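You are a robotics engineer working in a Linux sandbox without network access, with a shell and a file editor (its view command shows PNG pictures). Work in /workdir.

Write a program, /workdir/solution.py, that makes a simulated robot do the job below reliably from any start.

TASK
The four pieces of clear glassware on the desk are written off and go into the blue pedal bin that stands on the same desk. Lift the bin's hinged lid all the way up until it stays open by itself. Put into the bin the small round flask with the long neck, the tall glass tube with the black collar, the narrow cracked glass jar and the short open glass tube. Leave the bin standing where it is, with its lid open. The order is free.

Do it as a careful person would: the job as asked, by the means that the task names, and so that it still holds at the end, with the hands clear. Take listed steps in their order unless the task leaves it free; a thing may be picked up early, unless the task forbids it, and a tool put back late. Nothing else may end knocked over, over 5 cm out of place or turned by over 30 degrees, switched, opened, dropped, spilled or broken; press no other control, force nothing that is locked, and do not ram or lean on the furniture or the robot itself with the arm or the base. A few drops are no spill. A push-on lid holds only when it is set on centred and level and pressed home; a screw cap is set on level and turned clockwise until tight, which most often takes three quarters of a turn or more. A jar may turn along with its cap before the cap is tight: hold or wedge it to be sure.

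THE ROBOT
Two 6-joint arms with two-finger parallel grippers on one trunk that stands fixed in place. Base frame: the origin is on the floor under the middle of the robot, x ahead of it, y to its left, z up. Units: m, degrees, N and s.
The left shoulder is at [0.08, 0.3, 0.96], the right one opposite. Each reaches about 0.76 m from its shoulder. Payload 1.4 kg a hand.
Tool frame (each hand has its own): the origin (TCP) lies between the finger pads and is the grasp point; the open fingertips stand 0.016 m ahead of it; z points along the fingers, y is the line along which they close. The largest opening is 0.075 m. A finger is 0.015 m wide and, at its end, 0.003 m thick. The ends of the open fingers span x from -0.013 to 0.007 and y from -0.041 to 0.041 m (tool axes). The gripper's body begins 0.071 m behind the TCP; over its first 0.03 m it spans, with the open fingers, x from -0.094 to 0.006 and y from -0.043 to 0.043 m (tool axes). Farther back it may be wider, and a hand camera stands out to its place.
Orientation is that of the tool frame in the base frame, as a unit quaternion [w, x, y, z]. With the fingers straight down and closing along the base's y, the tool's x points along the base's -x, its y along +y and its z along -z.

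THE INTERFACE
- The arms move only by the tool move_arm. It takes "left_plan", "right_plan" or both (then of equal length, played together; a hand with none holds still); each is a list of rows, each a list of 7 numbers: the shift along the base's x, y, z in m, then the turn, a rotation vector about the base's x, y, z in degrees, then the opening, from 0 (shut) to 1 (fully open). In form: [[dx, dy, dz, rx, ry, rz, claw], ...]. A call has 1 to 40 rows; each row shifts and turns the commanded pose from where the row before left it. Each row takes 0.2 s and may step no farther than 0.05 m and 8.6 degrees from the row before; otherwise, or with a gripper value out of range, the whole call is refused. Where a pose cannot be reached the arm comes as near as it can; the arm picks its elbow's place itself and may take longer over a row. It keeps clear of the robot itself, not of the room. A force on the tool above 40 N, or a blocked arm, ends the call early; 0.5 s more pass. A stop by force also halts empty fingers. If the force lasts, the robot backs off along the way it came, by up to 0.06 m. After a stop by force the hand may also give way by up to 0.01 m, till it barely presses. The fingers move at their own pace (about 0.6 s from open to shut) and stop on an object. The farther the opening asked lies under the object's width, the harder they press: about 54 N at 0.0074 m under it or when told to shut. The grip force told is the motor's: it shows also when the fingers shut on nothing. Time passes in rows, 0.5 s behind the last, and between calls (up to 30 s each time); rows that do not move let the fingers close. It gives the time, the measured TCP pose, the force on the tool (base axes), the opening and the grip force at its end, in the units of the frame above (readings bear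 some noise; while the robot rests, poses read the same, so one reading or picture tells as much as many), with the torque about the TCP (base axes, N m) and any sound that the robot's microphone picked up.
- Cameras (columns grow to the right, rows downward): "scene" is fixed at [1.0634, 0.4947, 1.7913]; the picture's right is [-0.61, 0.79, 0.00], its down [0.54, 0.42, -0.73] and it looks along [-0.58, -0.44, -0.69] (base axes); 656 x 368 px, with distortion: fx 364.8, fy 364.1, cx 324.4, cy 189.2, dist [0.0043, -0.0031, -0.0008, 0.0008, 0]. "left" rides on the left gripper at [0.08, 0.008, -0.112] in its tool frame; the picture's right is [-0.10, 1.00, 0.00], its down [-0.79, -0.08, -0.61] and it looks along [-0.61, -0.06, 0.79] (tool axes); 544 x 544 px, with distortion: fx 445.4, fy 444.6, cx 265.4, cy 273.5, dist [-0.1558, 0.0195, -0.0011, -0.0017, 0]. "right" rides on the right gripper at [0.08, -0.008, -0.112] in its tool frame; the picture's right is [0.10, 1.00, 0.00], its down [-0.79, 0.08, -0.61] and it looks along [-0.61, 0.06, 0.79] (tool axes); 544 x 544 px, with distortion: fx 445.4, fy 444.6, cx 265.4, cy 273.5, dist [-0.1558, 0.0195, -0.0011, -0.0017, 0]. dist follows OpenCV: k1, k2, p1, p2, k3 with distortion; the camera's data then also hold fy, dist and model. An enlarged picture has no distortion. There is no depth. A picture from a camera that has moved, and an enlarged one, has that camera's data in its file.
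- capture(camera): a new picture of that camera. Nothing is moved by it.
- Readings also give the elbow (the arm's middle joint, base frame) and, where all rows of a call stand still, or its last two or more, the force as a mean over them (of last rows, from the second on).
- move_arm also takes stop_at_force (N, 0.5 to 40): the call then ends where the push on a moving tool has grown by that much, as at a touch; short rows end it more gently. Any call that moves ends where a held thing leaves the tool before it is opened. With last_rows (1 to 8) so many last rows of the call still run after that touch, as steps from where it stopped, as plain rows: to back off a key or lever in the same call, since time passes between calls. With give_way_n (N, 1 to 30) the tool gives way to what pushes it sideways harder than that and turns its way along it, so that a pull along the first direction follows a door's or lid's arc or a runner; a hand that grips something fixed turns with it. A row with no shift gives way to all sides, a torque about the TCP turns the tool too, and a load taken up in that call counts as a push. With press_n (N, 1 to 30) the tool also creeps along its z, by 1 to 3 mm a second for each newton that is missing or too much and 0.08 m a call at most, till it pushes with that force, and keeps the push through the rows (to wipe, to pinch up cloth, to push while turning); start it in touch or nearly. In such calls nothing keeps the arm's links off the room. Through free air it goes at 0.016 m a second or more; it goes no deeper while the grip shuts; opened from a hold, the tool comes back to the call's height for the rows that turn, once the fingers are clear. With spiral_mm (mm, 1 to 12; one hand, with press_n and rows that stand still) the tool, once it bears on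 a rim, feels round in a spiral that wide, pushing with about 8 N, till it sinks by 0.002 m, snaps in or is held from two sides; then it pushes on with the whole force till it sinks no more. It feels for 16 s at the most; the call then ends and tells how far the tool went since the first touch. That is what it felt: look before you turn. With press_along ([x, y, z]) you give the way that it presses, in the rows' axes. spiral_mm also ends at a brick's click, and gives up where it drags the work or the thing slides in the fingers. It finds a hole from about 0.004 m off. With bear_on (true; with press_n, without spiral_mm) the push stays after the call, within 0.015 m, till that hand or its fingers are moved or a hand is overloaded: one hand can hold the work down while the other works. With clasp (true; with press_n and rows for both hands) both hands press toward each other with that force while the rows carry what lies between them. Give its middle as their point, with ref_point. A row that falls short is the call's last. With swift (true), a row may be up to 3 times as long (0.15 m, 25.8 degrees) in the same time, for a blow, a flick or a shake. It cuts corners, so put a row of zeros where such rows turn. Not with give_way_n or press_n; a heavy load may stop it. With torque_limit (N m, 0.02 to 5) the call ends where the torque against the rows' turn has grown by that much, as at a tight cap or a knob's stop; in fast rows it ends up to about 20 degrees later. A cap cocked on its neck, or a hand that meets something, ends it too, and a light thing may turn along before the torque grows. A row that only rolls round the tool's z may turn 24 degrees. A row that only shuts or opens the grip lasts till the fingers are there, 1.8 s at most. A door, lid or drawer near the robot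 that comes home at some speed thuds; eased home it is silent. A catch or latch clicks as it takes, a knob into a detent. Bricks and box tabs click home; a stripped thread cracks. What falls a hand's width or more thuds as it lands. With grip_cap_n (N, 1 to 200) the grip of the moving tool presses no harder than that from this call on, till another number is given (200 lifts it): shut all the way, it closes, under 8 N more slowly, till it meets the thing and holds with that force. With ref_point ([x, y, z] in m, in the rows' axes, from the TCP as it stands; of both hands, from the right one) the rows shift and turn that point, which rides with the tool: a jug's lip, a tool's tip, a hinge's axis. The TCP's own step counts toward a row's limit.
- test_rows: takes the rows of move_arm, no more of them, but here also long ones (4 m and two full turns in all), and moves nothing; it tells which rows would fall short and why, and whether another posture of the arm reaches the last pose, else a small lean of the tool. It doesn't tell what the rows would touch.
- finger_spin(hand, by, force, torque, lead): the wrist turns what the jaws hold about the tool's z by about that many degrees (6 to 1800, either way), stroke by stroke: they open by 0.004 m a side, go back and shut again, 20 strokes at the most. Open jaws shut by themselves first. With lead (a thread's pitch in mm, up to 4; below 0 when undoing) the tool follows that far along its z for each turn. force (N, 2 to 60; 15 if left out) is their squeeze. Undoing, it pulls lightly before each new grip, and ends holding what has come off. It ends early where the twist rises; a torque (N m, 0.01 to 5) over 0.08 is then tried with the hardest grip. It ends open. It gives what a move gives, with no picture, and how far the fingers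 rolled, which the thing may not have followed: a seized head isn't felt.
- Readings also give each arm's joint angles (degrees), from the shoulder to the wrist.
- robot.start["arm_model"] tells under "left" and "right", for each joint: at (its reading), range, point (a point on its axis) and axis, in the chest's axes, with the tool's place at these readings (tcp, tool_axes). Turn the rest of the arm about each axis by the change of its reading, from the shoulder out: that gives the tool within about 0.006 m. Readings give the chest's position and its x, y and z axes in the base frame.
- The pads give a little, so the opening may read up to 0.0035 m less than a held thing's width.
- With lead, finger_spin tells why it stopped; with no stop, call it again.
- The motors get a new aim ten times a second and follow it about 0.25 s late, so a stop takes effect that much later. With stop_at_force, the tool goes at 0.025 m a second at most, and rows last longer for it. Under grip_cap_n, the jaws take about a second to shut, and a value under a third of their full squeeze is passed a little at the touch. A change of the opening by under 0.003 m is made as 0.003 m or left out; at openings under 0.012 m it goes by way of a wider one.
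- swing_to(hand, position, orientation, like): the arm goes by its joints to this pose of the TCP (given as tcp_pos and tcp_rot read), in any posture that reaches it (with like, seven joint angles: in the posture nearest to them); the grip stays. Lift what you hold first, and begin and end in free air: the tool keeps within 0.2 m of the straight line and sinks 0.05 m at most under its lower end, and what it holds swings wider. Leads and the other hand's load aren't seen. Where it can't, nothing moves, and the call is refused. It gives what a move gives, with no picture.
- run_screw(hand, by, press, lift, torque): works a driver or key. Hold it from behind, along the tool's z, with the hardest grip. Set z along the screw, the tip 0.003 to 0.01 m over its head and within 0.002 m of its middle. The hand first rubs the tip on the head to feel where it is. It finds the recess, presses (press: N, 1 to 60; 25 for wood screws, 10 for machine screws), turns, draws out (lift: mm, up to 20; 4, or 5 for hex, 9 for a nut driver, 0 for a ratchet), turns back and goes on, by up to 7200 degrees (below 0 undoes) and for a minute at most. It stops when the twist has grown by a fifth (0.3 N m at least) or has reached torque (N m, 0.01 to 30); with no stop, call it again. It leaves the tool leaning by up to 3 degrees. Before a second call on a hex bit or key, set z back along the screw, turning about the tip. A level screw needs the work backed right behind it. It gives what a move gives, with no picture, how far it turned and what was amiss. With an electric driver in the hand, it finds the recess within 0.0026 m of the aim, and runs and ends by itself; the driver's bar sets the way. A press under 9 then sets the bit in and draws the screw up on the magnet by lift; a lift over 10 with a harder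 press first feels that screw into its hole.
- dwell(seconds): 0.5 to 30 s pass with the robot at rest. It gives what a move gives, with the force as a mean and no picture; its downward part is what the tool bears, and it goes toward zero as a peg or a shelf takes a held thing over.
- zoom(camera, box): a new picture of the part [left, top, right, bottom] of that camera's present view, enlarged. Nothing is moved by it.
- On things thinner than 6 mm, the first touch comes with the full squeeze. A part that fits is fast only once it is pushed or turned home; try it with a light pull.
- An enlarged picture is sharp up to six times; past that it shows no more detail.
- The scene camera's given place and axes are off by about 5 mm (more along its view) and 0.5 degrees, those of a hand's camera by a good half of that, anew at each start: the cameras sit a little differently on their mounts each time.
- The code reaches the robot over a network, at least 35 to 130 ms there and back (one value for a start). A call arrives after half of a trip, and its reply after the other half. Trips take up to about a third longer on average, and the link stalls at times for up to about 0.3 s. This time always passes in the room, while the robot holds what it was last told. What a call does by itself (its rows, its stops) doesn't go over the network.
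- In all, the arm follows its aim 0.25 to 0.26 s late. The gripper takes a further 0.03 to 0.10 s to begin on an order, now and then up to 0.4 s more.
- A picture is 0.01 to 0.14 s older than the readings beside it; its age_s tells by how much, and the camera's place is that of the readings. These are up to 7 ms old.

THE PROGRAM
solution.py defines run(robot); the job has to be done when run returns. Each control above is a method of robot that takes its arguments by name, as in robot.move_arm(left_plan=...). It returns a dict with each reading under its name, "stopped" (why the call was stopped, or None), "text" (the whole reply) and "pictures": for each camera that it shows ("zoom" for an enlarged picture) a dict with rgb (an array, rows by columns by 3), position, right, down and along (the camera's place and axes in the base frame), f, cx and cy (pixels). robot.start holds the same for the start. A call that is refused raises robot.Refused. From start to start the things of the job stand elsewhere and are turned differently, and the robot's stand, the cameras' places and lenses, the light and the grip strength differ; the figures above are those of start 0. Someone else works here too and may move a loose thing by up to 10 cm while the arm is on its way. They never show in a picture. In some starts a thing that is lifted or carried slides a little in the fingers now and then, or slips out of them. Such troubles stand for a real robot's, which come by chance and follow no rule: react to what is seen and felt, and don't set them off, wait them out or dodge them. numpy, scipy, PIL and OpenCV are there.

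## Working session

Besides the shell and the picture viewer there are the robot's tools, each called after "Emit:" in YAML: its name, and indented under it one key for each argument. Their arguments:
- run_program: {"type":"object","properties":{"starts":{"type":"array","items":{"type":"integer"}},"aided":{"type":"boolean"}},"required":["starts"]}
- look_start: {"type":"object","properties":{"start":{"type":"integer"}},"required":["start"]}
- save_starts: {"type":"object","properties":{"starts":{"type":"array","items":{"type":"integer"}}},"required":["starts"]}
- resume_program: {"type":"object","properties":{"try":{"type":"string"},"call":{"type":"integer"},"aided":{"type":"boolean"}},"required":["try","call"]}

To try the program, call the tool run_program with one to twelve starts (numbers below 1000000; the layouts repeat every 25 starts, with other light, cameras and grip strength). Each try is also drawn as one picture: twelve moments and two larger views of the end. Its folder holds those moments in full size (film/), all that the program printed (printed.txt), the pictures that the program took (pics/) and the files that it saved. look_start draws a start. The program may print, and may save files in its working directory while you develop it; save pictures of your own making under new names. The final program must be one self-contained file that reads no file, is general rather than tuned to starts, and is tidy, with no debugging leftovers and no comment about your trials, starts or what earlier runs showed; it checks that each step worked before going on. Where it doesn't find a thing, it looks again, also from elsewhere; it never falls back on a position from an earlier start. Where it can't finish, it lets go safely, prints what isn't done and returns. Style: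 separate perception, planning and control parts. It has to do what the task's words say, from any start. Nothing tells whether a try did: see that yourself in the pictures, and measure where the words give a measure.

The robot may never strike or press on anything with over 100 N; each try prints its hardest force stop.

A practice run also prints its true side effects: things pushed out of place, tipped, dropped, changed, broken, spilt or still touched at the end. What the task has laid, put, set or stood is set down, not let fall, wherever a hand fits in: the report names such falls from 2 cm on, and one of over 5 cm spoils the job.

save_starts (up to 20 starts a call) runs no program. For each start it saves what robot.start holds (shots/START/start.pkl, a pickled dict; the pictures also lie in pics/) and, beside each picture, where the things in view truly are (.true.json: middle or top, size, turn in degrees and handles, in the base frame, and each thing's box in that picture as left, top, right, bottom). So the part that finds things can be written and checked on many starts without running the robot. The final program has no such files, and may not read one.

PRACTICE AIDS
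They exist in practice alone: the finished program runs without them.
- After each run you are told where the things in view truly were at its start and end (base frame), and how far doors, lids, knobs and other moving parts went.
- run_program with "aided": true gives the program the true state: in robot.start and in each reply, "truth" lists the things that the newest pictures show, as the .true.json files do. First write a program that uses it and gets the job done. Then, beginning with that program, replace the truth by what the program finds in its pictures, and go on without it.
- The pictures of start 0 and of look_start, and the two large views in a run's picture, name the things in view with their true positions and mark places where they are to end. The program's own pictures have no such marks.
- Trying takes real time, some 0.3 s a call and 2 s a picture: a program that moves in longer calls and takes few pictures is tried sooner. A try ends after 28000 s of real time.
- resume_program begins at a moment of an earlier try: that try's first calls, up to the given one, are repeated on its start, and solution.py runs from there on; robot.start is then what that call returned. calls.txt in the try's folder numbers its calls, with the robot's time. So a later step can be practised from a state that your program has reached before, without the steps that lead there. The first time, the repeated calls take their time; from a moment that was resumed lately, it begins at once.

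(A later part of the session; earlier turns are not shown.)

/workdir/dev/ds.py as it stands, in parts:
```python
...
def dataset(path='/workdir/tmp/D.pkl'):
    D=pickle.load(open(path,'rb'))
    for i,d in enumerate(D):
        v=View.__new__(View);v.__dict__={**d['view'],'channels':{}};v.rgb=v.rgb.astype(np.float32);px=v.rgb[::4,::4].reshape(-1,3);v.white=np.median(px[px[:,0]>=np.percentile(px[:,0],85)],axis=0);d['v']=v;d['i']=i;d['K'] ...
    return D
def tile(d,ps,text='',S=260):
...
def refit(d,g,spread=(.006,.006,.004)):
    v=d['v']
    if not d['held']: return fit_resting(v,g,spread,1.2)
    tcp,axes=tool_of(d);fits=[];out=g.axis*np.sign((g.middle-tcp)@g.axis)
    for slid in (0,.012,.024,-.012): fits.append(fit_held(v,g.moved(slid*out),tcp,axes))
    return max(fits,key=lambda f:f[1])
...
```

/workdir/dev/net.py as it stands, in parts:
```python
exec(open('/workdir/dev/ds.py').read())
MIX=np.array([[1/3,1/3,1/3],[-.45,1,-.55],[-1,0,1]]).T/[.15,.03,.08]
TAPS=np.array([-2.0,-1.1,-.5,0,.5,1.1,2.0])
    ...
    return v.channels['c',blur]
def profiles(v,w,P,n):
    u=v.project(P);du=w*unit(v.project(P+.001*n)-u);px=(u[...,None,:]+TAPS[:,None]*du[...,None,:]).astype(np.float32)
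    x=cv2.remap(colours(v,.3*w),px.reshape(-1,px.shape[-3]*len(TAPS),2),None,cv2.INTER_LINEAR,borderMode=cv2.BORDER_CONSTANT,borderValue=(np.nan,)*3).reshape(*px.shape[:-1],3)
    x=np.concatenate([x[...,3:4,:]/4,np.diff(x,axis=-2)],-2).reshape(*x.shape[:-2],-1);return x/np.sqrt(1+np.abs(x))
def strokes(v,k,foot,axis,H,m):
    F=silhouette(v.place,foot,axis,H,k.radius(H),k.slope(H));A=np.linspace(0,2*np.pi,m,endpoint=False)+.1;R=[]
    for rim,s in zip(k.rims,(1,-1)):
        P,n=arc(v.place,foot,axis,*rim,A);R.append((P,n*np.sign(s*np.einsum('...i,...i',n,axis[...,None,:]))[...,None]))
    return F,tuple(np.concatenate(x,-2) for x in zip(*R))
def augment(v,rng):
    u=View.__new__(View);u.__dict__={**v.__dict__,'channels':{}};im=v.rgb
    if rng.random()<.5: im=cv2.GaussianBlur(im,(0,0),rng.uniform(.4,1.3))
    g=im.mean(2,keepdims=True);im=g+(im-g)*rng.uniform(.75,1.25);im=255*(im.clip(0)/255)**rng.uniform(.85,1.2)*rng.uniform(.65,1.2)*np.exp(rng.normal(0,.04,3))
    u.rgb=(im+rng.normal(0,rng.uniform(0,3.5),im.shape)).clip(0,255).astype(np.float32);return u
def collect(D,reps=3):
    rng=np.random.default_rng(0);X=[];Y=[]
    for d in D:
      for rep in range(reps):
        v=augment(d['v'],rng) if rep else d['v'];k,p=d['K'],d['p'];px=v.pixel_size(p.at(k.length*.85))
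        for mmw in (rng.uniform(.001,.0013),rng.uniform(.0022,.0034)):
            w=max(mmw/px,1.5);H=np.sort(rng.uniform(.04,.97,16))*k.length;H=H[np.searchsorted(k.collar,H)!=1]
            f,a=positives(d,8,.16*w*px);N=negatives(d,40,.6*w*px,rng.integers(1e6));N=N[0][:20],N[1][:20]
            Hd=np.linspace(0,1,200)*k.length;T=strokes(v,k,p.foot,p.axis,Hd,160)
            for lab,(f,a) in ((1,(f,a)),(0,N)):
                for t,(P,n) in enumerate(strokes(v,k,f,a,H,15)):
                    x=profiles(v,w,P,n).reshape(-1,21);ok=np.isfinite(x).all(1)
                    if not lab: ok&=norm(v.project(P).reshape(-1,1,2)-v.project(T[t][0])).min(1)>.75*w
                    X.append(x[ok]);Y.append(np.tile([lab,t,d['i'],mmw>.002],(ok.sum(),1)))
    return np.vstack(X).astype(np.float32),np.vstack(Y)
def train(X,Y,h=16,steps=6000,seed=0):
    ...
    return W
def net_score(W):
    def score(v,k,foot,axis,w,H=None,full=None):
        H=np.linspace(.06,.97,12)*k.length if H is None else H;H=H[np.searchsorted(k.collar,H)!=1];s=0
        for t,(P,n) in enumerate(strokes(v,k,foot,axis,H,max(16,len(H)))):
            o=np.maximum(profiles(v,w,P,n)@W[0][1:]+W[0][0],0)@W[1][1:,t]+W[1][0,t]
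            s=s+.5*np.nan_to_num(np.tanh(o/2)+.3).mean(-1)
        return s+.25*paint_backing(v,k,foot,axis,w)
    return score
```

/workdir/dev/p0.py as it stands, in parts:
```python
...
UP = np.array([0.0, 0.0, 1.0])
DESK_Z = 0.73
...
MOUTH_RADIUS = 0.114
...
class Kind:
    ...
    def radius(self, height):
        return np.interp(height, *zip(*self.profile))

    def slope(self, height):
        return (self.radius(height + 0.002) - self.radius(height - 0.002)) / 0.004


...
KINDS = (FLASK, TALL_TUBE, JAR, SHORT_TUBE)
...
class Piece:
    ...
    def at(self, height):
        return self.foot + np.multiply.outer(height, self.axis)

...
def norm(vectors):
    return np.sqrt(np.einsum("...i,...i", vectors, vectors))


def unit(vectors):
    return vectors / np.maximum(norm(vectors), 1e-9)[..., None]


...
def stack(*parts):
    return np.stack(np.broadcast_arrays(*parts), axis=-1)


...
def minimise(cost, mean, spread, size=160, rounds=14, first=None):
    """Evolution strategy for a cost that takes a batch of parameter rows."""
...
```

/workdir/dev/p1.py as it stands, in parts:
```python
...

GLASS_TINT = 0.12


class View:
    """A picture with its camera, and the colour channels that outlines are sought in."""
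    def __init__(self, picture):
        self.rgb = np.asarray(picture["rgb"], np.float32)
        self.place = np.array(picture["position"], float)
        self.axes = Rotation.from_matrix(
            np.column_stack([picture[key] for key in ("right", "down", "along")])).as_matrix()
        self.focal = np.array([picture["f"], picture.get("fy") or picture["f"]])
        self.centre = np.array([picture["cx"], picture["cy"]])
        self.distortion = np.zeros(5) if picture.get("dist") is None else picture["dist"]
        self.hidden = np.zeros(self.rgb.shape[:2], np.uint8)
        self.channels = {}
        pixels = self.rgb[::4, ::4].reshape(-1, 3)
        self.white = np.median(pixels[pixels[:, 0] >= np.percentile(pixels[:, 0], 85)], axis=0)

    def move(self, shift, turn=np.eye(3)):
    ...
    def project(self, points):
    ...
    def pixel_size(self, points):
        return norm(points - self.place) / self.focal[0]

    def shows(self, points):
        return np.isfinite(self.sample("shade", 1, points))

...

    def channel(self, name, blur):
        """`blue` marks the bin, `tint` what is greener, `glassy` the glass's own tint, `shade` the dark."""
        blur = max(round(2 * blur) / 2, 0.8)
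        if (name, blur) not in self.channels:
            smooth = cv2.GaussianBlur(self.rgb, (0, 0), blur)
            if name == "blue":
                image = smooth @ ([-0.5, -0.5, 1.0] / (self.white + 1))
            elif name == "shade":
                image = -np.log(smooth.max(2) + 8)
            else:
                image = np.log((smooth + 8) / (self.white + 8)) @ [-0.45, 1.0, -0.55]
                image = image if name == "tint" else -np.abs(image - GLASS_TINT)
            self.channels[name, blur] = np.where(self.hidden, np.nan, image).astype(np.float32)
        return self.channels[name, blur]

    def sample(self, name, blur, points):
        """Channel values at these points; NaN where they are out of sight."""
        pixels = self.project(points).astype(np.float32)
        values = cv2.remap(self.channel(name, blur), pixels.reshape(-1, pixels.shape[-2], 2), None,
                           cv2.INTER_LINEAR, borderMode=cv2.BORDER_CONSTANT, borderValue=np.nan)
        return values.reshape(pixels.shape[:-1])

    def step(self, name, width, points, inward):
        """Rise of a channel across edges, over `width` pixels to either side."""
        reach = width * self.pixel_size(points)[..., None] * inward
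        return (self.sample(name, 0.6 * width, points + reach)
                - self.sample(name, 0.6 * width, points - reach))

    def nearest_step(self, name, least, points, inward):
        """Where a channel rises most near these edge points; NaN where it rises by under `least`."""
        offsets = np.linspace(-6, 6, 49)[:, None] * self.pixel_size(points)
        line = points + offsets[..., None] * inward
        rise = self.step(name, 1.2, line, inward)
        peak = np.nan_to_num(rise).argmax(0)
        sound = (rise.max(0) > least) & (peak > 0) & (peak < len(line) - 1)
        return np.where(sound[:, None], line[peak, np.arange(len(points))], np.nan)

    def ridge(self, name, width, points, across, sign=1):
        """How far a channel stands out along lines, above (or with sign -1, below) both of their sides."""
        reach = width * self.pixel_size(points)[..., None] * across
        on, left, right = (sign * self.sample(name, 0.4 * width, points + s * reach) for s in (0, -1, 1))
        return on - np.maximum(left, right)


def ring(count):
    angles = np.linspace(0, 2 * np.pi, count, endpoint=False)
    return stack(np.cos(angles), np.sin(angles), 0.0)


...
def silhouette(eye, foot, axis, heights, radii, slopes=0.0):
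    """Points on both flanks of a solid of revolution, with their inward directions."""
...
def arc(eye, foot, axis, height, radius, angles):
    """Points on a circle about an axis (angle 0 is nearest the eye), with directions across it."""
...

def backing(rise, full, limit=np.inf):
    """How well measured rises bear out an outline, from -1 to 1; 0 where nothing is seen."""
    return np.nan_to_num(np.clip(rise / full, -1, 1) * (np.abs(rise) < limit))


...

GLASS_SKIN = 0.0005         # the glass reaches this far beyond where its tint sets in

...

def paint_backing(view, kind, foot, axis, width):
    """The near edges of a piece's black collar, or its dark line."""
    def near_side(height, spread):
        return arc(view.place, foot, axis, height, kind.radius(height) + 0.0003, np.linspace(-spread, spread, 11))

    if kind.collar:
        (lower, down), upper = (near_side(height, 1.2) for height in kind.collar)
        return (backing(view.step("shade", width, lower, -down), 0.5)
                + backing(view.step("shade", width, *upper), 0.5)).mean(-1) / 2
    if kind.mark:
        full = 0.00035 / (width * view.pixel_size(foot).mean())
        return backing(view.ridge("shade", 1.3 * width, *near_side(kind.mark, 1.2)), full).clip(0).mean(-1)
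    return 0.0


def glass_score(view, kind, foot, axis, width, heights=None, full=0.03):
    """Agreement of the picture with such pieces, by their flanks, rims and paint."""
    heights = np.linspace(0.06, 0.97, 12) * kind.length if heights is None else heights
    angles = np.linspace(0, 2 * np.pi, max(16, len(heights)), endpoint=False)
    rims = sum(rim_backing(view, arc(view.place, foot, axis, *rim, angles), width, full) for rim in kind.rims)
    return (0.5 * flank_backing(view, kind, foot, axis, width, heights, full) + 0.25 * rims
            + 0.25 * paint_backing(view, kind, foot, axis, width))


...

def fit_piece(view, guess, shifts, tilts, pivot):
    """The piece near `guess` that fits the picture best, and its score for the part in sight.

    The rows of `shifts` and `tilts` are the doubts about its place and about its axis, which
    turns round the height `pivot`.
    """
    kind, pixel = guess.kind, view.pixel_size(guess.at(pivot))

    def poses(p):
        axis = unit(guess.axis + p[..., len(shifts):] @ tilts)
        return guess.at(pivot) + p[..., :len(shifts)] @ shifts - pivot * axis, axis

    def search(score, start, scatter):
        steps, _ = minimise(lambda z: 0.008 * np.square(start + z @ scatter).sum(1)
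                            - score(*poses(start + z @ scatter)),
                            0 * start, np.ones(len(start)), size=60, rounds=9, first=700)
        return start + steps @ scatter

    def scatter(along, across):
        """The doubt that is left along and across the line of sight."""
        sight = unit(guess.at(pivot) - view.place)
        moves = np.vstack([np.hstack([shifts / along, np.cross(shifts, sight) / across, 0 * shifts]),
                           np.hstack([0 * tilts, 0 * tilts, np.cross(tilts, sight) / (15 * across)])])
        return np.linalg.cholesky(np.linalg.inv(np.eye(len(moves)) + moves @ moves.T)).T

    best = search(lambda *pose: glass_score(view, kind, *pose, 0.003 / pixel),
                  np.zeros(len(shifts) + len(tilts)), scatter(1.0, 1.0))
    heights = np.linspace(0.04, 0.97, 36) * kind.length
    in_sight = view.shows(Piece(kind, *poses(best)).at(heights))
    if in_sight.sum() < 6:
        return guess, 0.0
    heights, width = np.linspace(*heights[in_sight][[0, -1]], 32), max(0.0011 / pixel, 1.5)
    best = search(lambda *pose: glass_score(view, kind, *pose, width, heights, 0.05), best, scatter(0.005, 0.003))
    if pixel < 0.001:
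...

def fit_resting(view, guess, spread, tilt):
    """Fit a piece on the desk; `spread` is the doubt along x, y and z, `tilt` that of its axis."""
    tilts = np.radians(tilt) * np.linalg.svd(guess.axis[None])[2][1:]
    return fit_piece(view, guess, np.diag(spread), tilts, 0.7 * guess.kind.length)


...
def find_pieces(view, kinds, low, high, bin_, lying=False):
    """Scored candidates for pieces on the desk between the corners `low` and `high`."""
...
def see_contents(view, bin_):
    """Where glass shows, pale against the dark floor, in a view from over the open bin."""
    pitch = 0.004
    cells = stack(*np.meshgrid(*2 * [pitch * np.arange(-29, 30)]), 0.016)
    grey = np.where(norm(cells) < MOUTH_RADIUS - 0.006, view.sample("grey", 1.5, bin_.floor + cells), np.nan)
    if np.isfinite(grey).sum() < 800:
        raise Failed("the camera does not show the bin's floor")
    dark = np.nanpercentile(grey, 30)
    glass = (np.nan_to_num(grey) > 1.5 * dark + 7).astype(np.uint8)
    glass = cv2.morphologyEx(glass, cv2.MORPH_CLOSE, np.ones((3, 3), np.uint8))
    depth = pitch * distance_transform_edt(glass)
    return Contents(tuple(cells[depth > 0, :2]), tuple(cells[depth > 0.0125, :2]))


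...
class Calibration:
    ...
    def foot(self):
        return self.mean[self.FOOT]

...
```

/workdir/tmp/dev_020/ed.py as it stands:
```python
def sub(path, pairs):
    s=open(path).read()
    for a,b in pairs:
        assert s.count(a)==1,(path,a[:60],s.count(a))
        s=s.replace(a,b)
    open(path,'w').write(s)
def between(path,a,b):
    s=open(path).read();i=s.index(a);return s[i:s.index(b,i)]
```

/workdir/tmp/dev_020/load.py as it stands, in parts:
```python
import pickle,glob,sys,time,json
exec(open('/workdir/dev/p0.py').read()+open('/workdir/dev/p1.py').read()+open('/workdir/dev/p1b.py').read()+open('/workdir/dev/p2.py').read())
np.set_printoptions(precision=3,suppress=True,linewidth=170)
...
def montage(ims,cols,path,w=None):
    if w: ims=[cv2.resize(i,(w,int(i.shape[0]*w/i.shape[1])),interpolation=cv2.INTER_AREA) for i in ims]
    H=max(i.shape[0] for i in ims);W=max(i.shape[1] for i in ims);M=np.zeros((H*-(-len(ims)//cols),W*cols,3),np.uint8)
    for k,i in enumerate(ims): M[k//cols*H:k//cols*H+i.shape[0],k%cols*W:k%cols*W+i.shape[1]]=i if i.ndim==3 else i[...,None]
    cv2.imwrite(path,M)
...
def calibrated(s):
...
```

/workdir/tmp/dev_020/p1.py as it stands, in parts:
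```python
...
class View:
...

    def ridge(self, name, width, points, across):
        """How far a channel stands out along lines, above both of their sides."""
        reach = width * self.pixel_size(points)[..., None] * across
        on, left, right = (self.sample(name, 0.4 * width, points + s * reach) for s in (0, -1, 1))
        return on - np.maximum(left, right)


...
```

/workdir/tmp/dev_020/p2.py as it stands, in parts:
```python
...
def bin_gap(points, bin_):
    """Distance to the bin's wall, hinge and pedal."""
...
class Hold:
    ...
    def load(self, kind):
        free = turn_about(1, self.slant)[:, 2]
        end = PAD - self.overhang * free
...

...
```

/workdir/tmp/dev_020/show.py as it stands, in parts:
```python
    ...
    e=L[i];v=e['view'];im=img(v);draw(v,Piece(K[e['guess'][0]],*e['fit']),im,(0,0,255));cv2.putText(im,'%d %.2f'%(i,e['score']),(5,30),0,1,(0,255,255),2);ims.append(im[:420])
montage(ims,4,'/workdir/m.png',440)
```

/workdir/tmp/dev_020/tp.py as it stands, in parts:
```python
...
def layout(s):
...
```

```bash
cd /workdir && cp dev/p1.py tmp/p1_analytic.py && cat > dev/t.py <<'E'
exec(open('/workdir/dev/ed.py').read())
P='/workdir/dev/p1.py'
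sub(P,[('''GLASS_TINT = 0.12

''','''COLOUR_MIX = np.array([[1 / 3, -0.45, -1.0], [1 / 3, 1.0, 0.0], [1 / 3, -0.55, 1.0]]) / [0.15, 0.03, 0.08]
PROFILE_TAPS = np.array([-2.0, -1.1, -0.5, 0.0, 0.5, 1.1, 2.0])

'''),
('''        pixels = self.rgb[::4, ::4].reshape(-1, 3)
        self.white = np.median(pixels[pixels[:, 0] >= np.percentile(pixels[:, 0], 85)], axis=0)
''',''),
(between(P,'    def channel(self','    def step('),'''    def channel(self, name, blur):
        """`blue` marks the bin and `shade` what is dark; `colour` is brightness, greenness and blueness."""
        blur = max(round(2 * blur) / 2, 0.8)
        if (name, blur) not in self.channels:
            smooth = cv2.GaussianBlur(self.rgb, (0, 0), blur)
            pixels = self.rgb[:int(0.74 * len(smooth)):4, ::4].reshape(-1, 3)
            if name == "blue":
                white = np.median(pixels[pixels[:, 0] >= np.percentile(pixels[:, 0], 85)], axis=0)
                image = smooth @ ([-0.5, -0.5, 1.0] / (white + 1))
            elif name == "shade":
                image = -np.log(smooth.max(2) + 8)
            else:
                usual = np.percentile(np.log(pixels + 8) @ COLOUR_MIX, [80, 50, 50], axis=0).diagonal()
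                image = np.log(smooth + 8) @ COLOUR_MIX - usual
            image[self.hidden > 0] = np.nan
            self.channels[name, blur] = image.astype(np.float32)
        return self.channels[name, blur]

    def read(self, name, blur, pixels):
        """Channel values at these places in the picture; NaN where they are out of sight."""
        image, places = self.channel(name, blur), pixels.astype(np.float32)
        values = cv2.remap(image, places.reshape(-1, places.shape[-2], 2), None, cv2.INTER_LINEAR,
                           borderMode=cv2.BORDER_CONSTANT, borderValue=(np.nan,) * 3)
        return values.reshape(places.shape[:-1] + image.shape[2:])

    def sample(self, name, blur, points):
        return self.read(name, blur, self.project(points))

    def profiles(self, width, points, across):
        """The colour on lines, and its changes over twice `width` pixels to either side of them."""
        middles = self.project(points)
        reach = width * unit(self.project(points + 0.001 * across) - middles)
        taps = [self.read("colour", 0.3 * width, middles + tap * reach) for tap in PROFILE_TAPS]
        features = np.concatenate([taps[3] / 4, *np.diff(taps, axis=0)], -1)
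        return features / np.sqrt(1 + np.abs(features))

'''),
('''    def ridge(self, name, width, points, across, sign=1):
        """How far a channel stands out along lines, above (or with sign -1, below) both of their sides."""
        reach = width * self.pixel_size(points)[..., None] * across
        on, left, right = (sign * self.sample(name, 0.4 * width, points + s * reach) for s in (0, -1, 1))
''','''    def ridge(self, name, width, points, across):
        """How far a channel stands out along lines, above both of their sides."""
        reach = width * self.pixel_size(points)[..., None] * across
        on, left, right = (self.sample(name, 0.4 * width, points + s * reach) for s in (0, -1, 1))
'''),
('''def backing(rise, full, limit=np.inf):''','''def backing(rise, full):'''),
('''np.clip(rise / full, -1, 1) * (np.abs(rise) < limit))''','''np.clip(rise / full, -1, 1))'''),
(between(P,'GLASS_SKIN =','def paint_backing'),'''# A small classifier for colour profiles across a line. Each row is one unit, in hundredths: its
# weights for the profile, its bias, and its votes for a glass flank and for a glass rim.
GLASS_UNITS = np.array([
]) / np.float32(100)
GLASS_BIAS = (0, 0)
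FLANK, RIM = 0, 1


def glass_backing(view, part, width, points, inward):
    """How well the picture bears out a glass flank or rim at these points; 0 where nothing is seen."""
    active = np.maximum(view.profiles(width, points, inward) @ GLASS_UNITS[:, :-3].T + GLASS_UNITS[:, -3], 0)
    return np.nan_to_num(np.tanh((active @ GLASS_UNITS[:, part - 2] + GLASS_BIAS[part]) / 2) + 0.3)


def glass_outline(eye, kind, foot, axis, heights):
    """Points on the clear flanks and on both rims of such pieces, with directions into the glass."""
    angles = np.linspace(0.1, 2 * np.pi + 0.1, max(14, len(heights)), endpoint=False)
    rims = []
    for rim, inward in zip(kind.rims, (axis, -axis)):
        points, across = arc(eye, foot, axis, *rim, angles)
        rims.append((points, across * np.sign((across * inward[..., None, :]).sum(-1, keepdims=True))))
    heights = heights[np.searchsorted(kind.collar, heights) != 1]
    return (silhouette(eye, foot, axis, heights, kind.radius(heights), kind.slope(heights)),
            [np.concatenate(parts, -2) for parts in zip(*rims)])


'''),
(between(P,'def glass_score','def fit_piece'),'''def glass_score(view, kind, foot, axis, width, heights=None):
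    """Agreement of the picture with such pieces, by their flanks, rims and paint."""
    heights = np.linspace(0.06, 0.97, 10) * kind.length if heights is None else heights
    flanks, rims = glass_outline(view.place, kind, foot, axis, heights)
    return (0.5 * glass_backing(view, FLANK, width, *flanks).mean(-1)
            + 0.5 * glass_backing(view, RIM, width, *rims).mean(-1)
            + 0.25 * paint_backing(view, kind, foot, axis, width))


'''),
('''        steps, _ = minimise(lambda z: 0.008 * np.square''','''        steps, _ = minimise(lambda z: 0.015 * np.square'''),
(between(P,'    best = search(lambda *pose: glass_score(view, kind, *pose, 0.003','def fit_resting'),'''    best = search(lambda *pose: glass_score(view, kind, *pose, max(0.003 / pixel, 2.0)),
                  np.zeros(len(shifts) + len(tilts)), scatter(1.0, 1.0))
    heights = np.linspace(0.04, 0.97, 36) * kind.length
    in_sight = view.shows(Piece(kind, *poses(best)).at(heights))
    if in_sight.sum() < 6:
        return guess, 0.0
    heights, width = np.linspace(*heights[in_sight][[0, -1]], 28), max(0.0011 / pixel, 1.5)
    for doubts in ((0.008, 0.002), (0.005, 0.0004)):
        best = search(lambda *pose: glass_score(view, kind, *pose, width, heights), best, scatter(*doubts))
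    score = glass_score(view, kind, *poses(best[None]), width, heights)[0]
    return Piece(kind, *poses(best)), score / (0.5 + 0.25 * in_sight[[0, -1]].sum())


'''),
('''    grey = np.where(norm(cells) < MOUTH_RADIUS - 0.006, view.sample("grey", 1.5,''','''    grey = np.where(norm(cells) < MOUTH_RADIUS - 0.006, view.sample("shade", 1.5,'''),
])
s=open('/workdir/dev/net.py').read()
s="exec(open('/workdir/dev/ds.py').read())\n"+s[s.index('def augment'):s.index('def net_score')].replace('strokes(v,k,p.foot,p.axis,Hd,160)','glass_outline(v.place,k,p.foot,p.axis,Hd)').replace('strokes(v,k,f,a,H,15)','glass_outline(v.place,k,f,a,H)').replace('profiles(v,w,P,n)','v.profiles(w,P,n)').replace(';H=H[np.searchsorted(k.collar,H)!=1]','').replace('rng.uniform(.0022,.0034)','rng.uniform(.0022,.0044)')
s+='''
def install(W):
    U=np.round(100*np.column_stack([W[0][1:].T,W[0][0],W[1][1:]])).astype(int);p='/workdir/dev/p1.py';s=open(p).read();i=s.index('GLASS_UNITS = ');j=s.index('FLANK, RIM =')
    rows=''.join('    ['+', '.join('%4d'%x for x in u[:12])+',\\n     '+', '.join('%4d'%x for x in u[12:])+'],\\n' for u in U)
    open(p,'w').write(s[:i]+'GLASS_UNITS = np.array([\\n'+rows+'], np.float32) / 100\\nGLASS_BIAS = (%.2f, %.2f)\\n'%tuple(W[1][0])+s[j:])
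'''
open('/workdir/dev/net.py','w').write(s)
E
python3 dev/t.py; cat > dev/t.py <<'E'
exec(open('/workdir/dev/net.py').read())
D=dataset('/workdir/tmp/D2.pkl');X,Y=collect(D);np.savez('/workdir/tmp/XY.npz',X=X,Y=Y);install(train(X,Y,10,10000))
E
export OPENBLAS_NUM_THREADS=1; python3 dev/t.py; cat > dev/t.py <<'E'
exec(open('/workdir/dev/ds.py').read())
D=dataset('/workdir/tmp/D2.pkl');part=int(sys.argv[1]);R={};t0=time.time()
for d in D[part::2]:
    g=Piece(d['K'],*d['guess']) if d['run'][:3]!='017' else d['p'];r=[refit(d,g),refit(d,d['p'])];d['v'].channels={}
    R[d['i']]=[(p.foot,p.axis,s) for p,s in r]
pickle.dump(R,open(f'/workdir/tmp/R{part}.pkl','wb'));print(time.time()-t0)
E
python3 dev/t.py 0 & python3 dev/t.py 1; wait; cat > dev/t2.py <<'E'
exec(open('/workdir/dev/ds.py').read())
D=dataset('/workdir/tmp/D2.pkl');R={**pickle.load(open('/workdir/tmp/R0.pkl','rb')),**pickle.load(open('/workdir/tmp/R1.pkl','rb'))};ims=[];S=[];E=[]
for i,r in sorted(R.items()):
    d=D[i];a,b=[Piece(d['K'],*x[:2]) for x in r];L=d['K'].length;S.append((r[0][2],r[1][2]));s=unit(d['p'].at(L)-d['v'].place)
    e=[norm(a.at(L)-b.at(L)),norm(b.at(L)-d['p'].at(L))];E.append([(b.at(L)-d['p'].at(L))@s,(a.at(L)-b.at(L))@s,KINDS.index(d['K']),d['held']])
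    if max(e)>.004 or min(S[-1])<.7: ims.append(tile(d,[a,b],'%.2f %.2f d%.0f o%.0f'%(r[0][2],r[1][2],e[0]*1e3,e[1]*1e3),240))
E=np.array(E)
for k in range(4): print(KINDS[k].name,np.percentile(E[(E[:,2]==k)&(E[:,3]==0),:2]*1e3,[10,50,90],axis=0).T.round(1).tolist())
print(len(R),len(ims),np.percentile(S,[2,10,50,90],axis=0).T);montage(ims[:40],8,'/workdir/m.png')
E
python3 dev/t2.py
```

```text
109.11326336860657
113.15198516845703
flask [[-1.2, -0.2, 1.4], [-0.4, -0.0, 1.1]]
tall tube with the collar [[-1.7, 0.3, 3.2], [-1.4, -0.2, 0.9]]
cracked jar [[-0.4, 0.5, 3.1], [-1.1, -0.1, 0.6]]
short tube [[-1.2, -0.1, 0.6], [-0.4, -0.0, 0.7]]
233 10 [[0.755 0.983 1.165 1.393]
 [0.764 0.98  1.171 1.406]]
```

View /workdir/m.png

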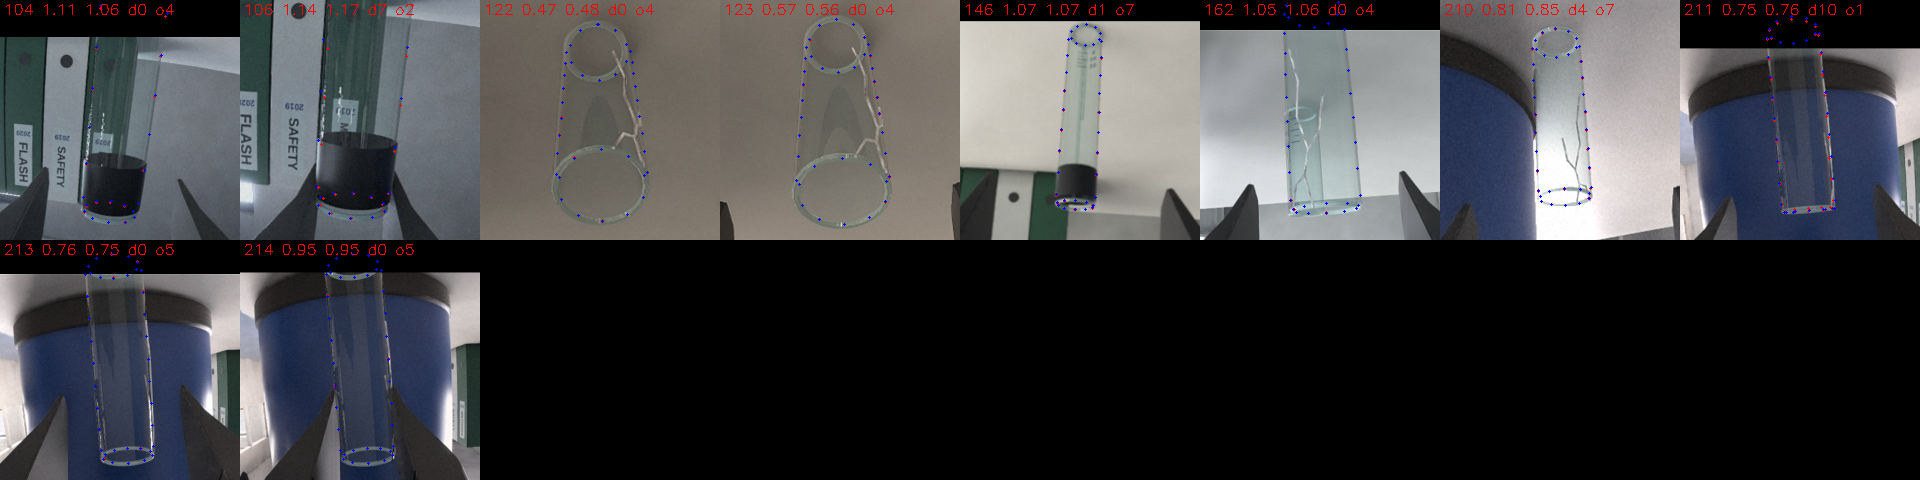

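```bash
cd /workdir && cat > dev/zoomset.py <<'E'
exec(open('/workdir/dev/ds.py').read())
def zooms(r):
    out=[]
    for f in sorted(glob.glob(f'/workdir/runs/{r}/pics/*zoom.png'))[:4]:
        p=json.load(open(f[:-3]+'json'));p['rgb']=cv2.imread(f)[...,::-1];out.append(View(p))
    return out
def entry(r,v,p,sc): return dict(run=r,view={**v.__dict__,'channels':{},'rgb':v.rgb.astype(np.uint8)},kind=p.kind.name,guess=(p.foot,p.axis),fit=(p.foot,p.axis),score=sc,held=False)
def label(r,vs):
    b,ps=layout(int(r.split('start')[1])%25);out=[]
    for v in vs:
        for p in ps:
            line=np.linspace(p.middle,v.place,60)
            if v.shows(p.at(np.array([0,p.kind.length]))).all() and bin_gap(line,b).min()>.015:
                f,sc=max((fit_resting(v,p,(.012,.012,.005),.5) for _ in range(2)),key=lambda x:x[1]);out.append(entry(r,v,f,sc));out[-1]['off']=norm(f.foot-p.foot)
    return out
E
cat > dev/t.py <<'E'
exec(open('/workdir/dev/zoomset.py').read())
out=[]
for r in sorted(x.split('/')[-2] for x in glob.glob('/workdir/runs/0[12]*/pics') if x.split('/')[-2][:3] in('015','019','020')):
    vs=zooms(r)
    if r[:3]=='015': vs+=[e['view'] for e in calibrated(r[-1])['log'] if e['tag'] in('survey','near')]
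    out+=label(r,vs)
pickle.dump(out,open('/workdir/tmp/Z.pkl','wb'));D=dataset('/workdir/tmp/Z.pkl');print(len(D),np.percentile([d['score'] for d in D],[2,10,50,90]))
montage([tile(d,[d['p']],'%s %.2f o%d'%(d['run'][-2:],d['score'],d['off']*1e3),200) for d in sorted(D,key=lambda d:d['score'])[:27]],9,'/workdir/m.png')
E
OPENBLAS_NUM_THREADS=1 python3 dev/t.py
```

```text
150 [0.322 0.554 0.935 1.238]
```

View /workdir/m.png

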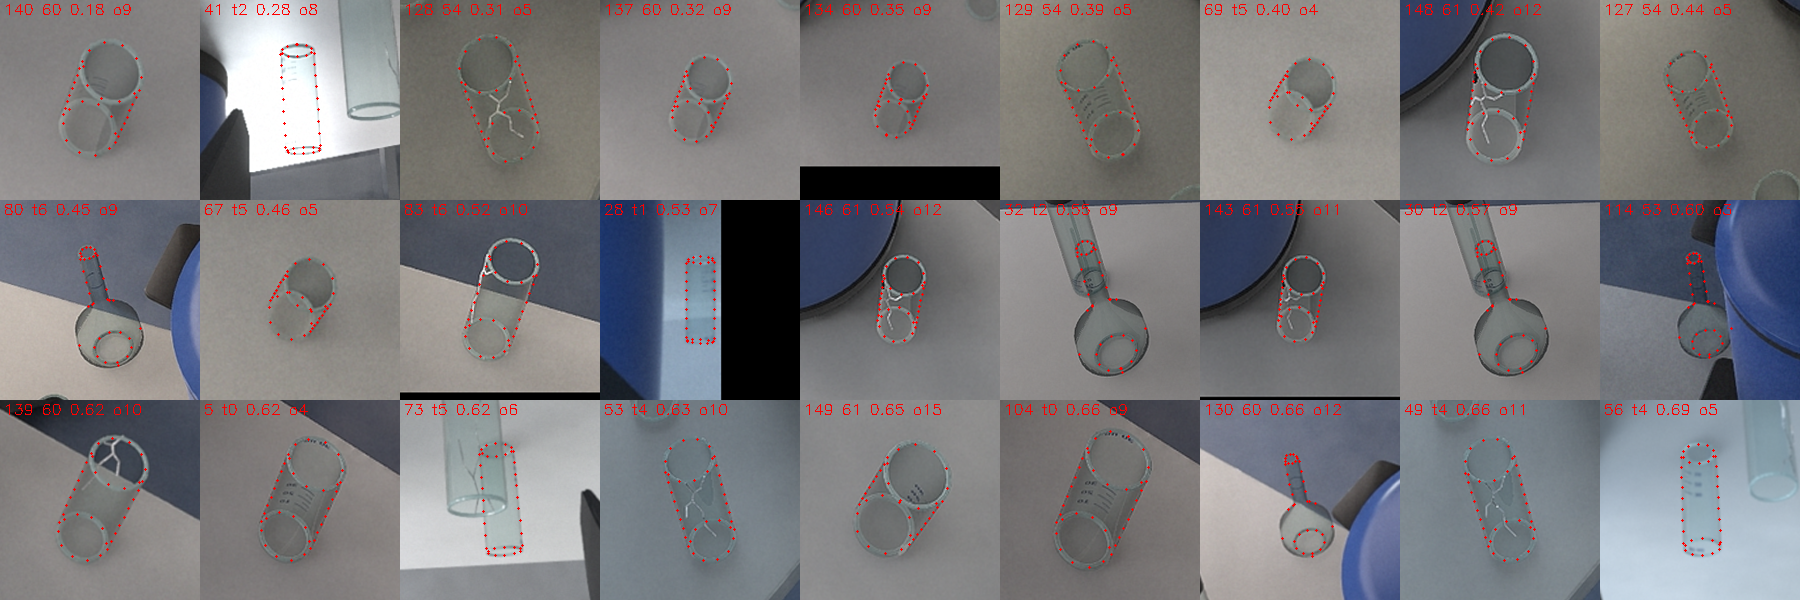

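```bash
cd /workdir && cat >> dev/net.py <<'E'
def background(D):
    rng=np.random.default_rng(3);X=[];Y=[]
    for d in D:
        v,k=d['v'],d['K'];b,ps=layout(int(d['run'].split('start')[1])%25);n=600;f=stack(rng.uniform(.42,.85,n),b.foot[1]+rng.uniform(-.5,.5,n),DESK_Z)
        f=f[v.shows(f+.05*UP)];c=np.vstack([p.at(np.linspace(0,p.kind.length,6)) for p in ps]+[d['p'].at(np.linspace(0,k.length,6))])
        if len(f)<5: continue
        w=max(rng.uniform(.001,.004)/v.pixel_size(d['p'].middle),1.5)
        for t,(P,n) in enumerate(glass_outline(v.place,k,f[:150],UP,np.linspace(.06,.97,10)*k.length)):
            x=v.profiles(w,P,n).reshape(-1,21);ok=np.isfinite(x).all(1)&(norm(v.project(P).reshape(-1,1,2)-v.project(c))*v.pixel_size(c)).min(1).__gt__(.045)
            e=np.abs(x[:,3:]).sum(1);ok&=rng.random(len(ok))<np.clip(e/25,.03,1)**2+.03;X.append(x[ok]);Y.append(np.tile([0,t,d['i'],0],(ok.sum(),1)))
        v.channels={}
    return np.vstack(X).astype(np.float32),np.vstack(Y)
E
sed -i 's/^def collect(D,reps=3):/def collect(D,reps=3):\n    for d in D: d["v"].channels={}/; s/^    return np.vstack(X).astype(np.float32),np.vstack(Y)\ndef train/XX/' dev/net.py
cat > dev/t.py <<'E'
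exec(open('/workdir/dev/net.py').read())
Z=np.load('/workdir/tmp/XY.npz');D=dataset('/workdir/tmp/Z.pkl');X,Y=collect(D,4);Xb,Yb=background(D);print(Z['X'].shape,X.shape,Xb.shape)
np.savez('/workdir/tmp/XY2.npz',X=np.vstack([X,Xb,Xb]),Y=np.vstack([Y,Yb,Yb]))
install(train(np.vstack([Z['X'],X,Xb,Xb]),np.vstack([Z['Y'],Y,Yb,Yb]),12,14000))
E
export OPENBLAS_NUM_THREADS=1; python3 dev/t.py; cat > dev/search.py <<'E'
exec(open('/workdir/dev/zoomset.py').read())
for r in sorted(x.split('/')[-2] for x in glob.glob('/workdir/runs/0[12]*/pics') if x.split('/')[-2][:3] in('015','019','020'))[int(sys.argv[1])::2]:
    b,ps=layout(int(r.split('start')[1])%25);found=[];t0=time.time()
    for v in zooms(r):
        s=v.place+v.axes[:,2]*(.8-v.place[2])/v.axes[2,2];y=min((-.48,-.24,0,.24),key=lambda y:abs(b.foot[1]+y+.12-s[1]))
        found+=find_pieces(v,KINDS,b.foot+[-.15,y-.01,0],b.foot+[.25,y+.25,0],b)
    true={p.kind:p for p in ps};near=lambda p:min(ps,key=lambda t:norm(t.foot-p.foot))
    ok=[max([s for p,s in found if p.kind is k and norm(p.foot-true[k].foot)<.025],default=0) for k in KINDS]
    conf=[max([s for p,s in found if p.kind is not k and norm(p.foot-true[k].foot)<.035],default=0) for k in KINDS]
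    print(r,np.round(ok,2),'as other',np.round(conf,2),'false %.2f'%max([s for p,s in found if norm(p.foot-near(p).foot)>.035],default=0),'%.0fs'%(time.time()-t0))
E
python3 dev/search.py 0 & python3 dev/search.py 1; wait
```

```text
(1280859, 21) (1577442, 21) (28166, 21)
015_start1 [0 0 0 0] as other [0 0 0 0] false 0.00 1s
015_start4 [0.   1.41 0.   0.  ] as other [0.  0.2 0.  0. ] false 0.54 2s
015_start6 [0.   1.37 0.   0.  ] as other [0.   0.12 0.   0.  ] false 0.00 2s
019_start10 [0 0 0 0] as other [0 0 0 0] false 0.00 1s
020_start54 [0.   1.38 0.   0.  ] as other [0.   0.18 0.   0.  ] false 0.76 5s
020_start61 [0 0 0 0] as other [0 0 0 0] false 0.00 1s
015_start0 [0.   1.43 0.   0.  ] as other [0.  0.2 0.  0. ] false 0.72 4s
015_start2 [0.   0.   0.   0.97] as other [0.  0.  0.  0.5] false 0.00 2s
015_start5 [0 0 0 0] as other [0 0 0 0] false 0.00 1s
019_start0 [0.  1.4 0.  0. ] as other [0.   0.24 0.   0.  ] false 0.71 3s
020_start53 [1.04 0.   0.   0.  ] as other [0.34 0.   0.   0.  ] false 0.32 3s
020_start60 [0 0 0 0] as other [0 0 0 0] false 0.00 1s
```

```bash
cd /workdir && cat > dev/t.py <<'E'
exec(open('/workdir/dev/zoomset.py').read())
D=[d for d in dataset('/workdir/tmp/Z.pkl') if d['v'].place[2]>1.6][::3]
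for W in (.002,.003,.004):
  R=[]
  for d in D:
    v,p=d['v'],d['p'];w=W/v.pixel_size(p.middle);R.append([glass_score(v,p.kind,p.foot+r*ring(8),UP,w).mean() for r in (0,.001,.002,.003,.02)])
  print(W,np.percentile(R,[10,50],axis=0).round(2).tolist())
v=zooms('015_start5');print([(x.rgb.shape,(x.place+x.axes[:,2]*(.8-x.place[2])/x.axes[2,2]).round(2),x.centre) for x in v])
E
OPENBLAS_NUM_THREADS=1 python3 dev/t.py
```

```text
0.002 [[0.71, 0.48, 0.2, -0.04, -0.56], [1.11, 0.93, 0.49, 0.09, -0.53]]
0.003 [[0.82, 0.71, 0.46, 0.16, -0.54], [1.2, 1.08, 0.78, 0.35, -0.48]]
0.004 [[0.84, 0.78, 0.6, 0.33, -0.51], [1.21, 1.12, 0.9, 0.57, -0.45]]
[((373, 656, 3), array([ 0.39, -0.15,  0.8 ]), array([377.6, 132.6])), ((373, 656, 3), array([ 0.39, -0.15,  0.8 ]), array([ 377.6, -169. ])), ((373, 656, 3), array([ 0.39, -0.15,  0.8 ]), array([230.2, 132.6])), ((373, 656, 3), array([ 0.39, -0.15,  0.8 ]), array([ 230.2, -169.2]))]
```

```bash
cd /workdir && python3 - <<'E'
s=open('/workdir/dev/search.py').read()
i=s.index("    for v in zooms(r):");j=s.index("    true=")
s=s[:i]+"""    for i,v in enumerate(zooms(r)):
        for y in (-.48,-.24,0,.24) if r[:3]=='015' else [(-.48,-.24,0,.24)[i]]:
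            found+=find_pieces(v,KINDS,b.foot+[-.15,y-.01,0],b.foot+[.25,y+.25,0],b)
"""+s[j:]
open('/workdir/dev/search.py','w').write(s)
E
export OPENBLAS_NUM_THREADS=1; python3 dev/search.py 0 & python3 dev/search.py 1; wait
```

```text
015_start0 [1.22 1.43 1.01 0.97] as other [0.   0.2  0.84 0.54] false 0.72 7s
015_start2 [0.92 1.27 1.08 0.97] as other [0.   0.04 0.69 0.5 ] false 0.45 8s
015_start5 [0.37 1.39 1.01 0.73] as other [0.   0.44 0.67 0.69] false 0.61 7s
019_start0 [1.21 1.39 1.08 0.98] as other [0.   0.15 0.61 0.55] false 0.65 4s
020_start53 [1.02 1.4  1.04 1.1 ] as other [0.08 0.24 0.69 0.68] false 0.68 6s
020_start60 [0.87 1.38 0.97 0.56] as other [0.   0.11 0.61 0.5 ] false 0.64 4s
015_start1 [1.07 1.24 1.09 1.19] as other [0.   0.32 0.76 1.19] false 0.39 9s
015_start4 [1.29 1.41 0.87 1.08] as other [0.   0.2  0.5  0.63] false 0.54 8s
015_start6 [0.89 1.37 0.91 0.98] as other [0.   0.38 0.53 0.94] false 0.09 10s
019_start10 [1.01 1.41 1.14 1.09] as other [0.   0.   0.75 0.61] false 0.62 5s
020_start54 [1.04 1.34 0.54 0.61] as other [0.   0.06 0.19 0.25] false 0.56 6s
020_start61 [1.24 1.41 0.83 0.92] as other [0.   0.16 0.46 0.91] false 0.66 4s
```

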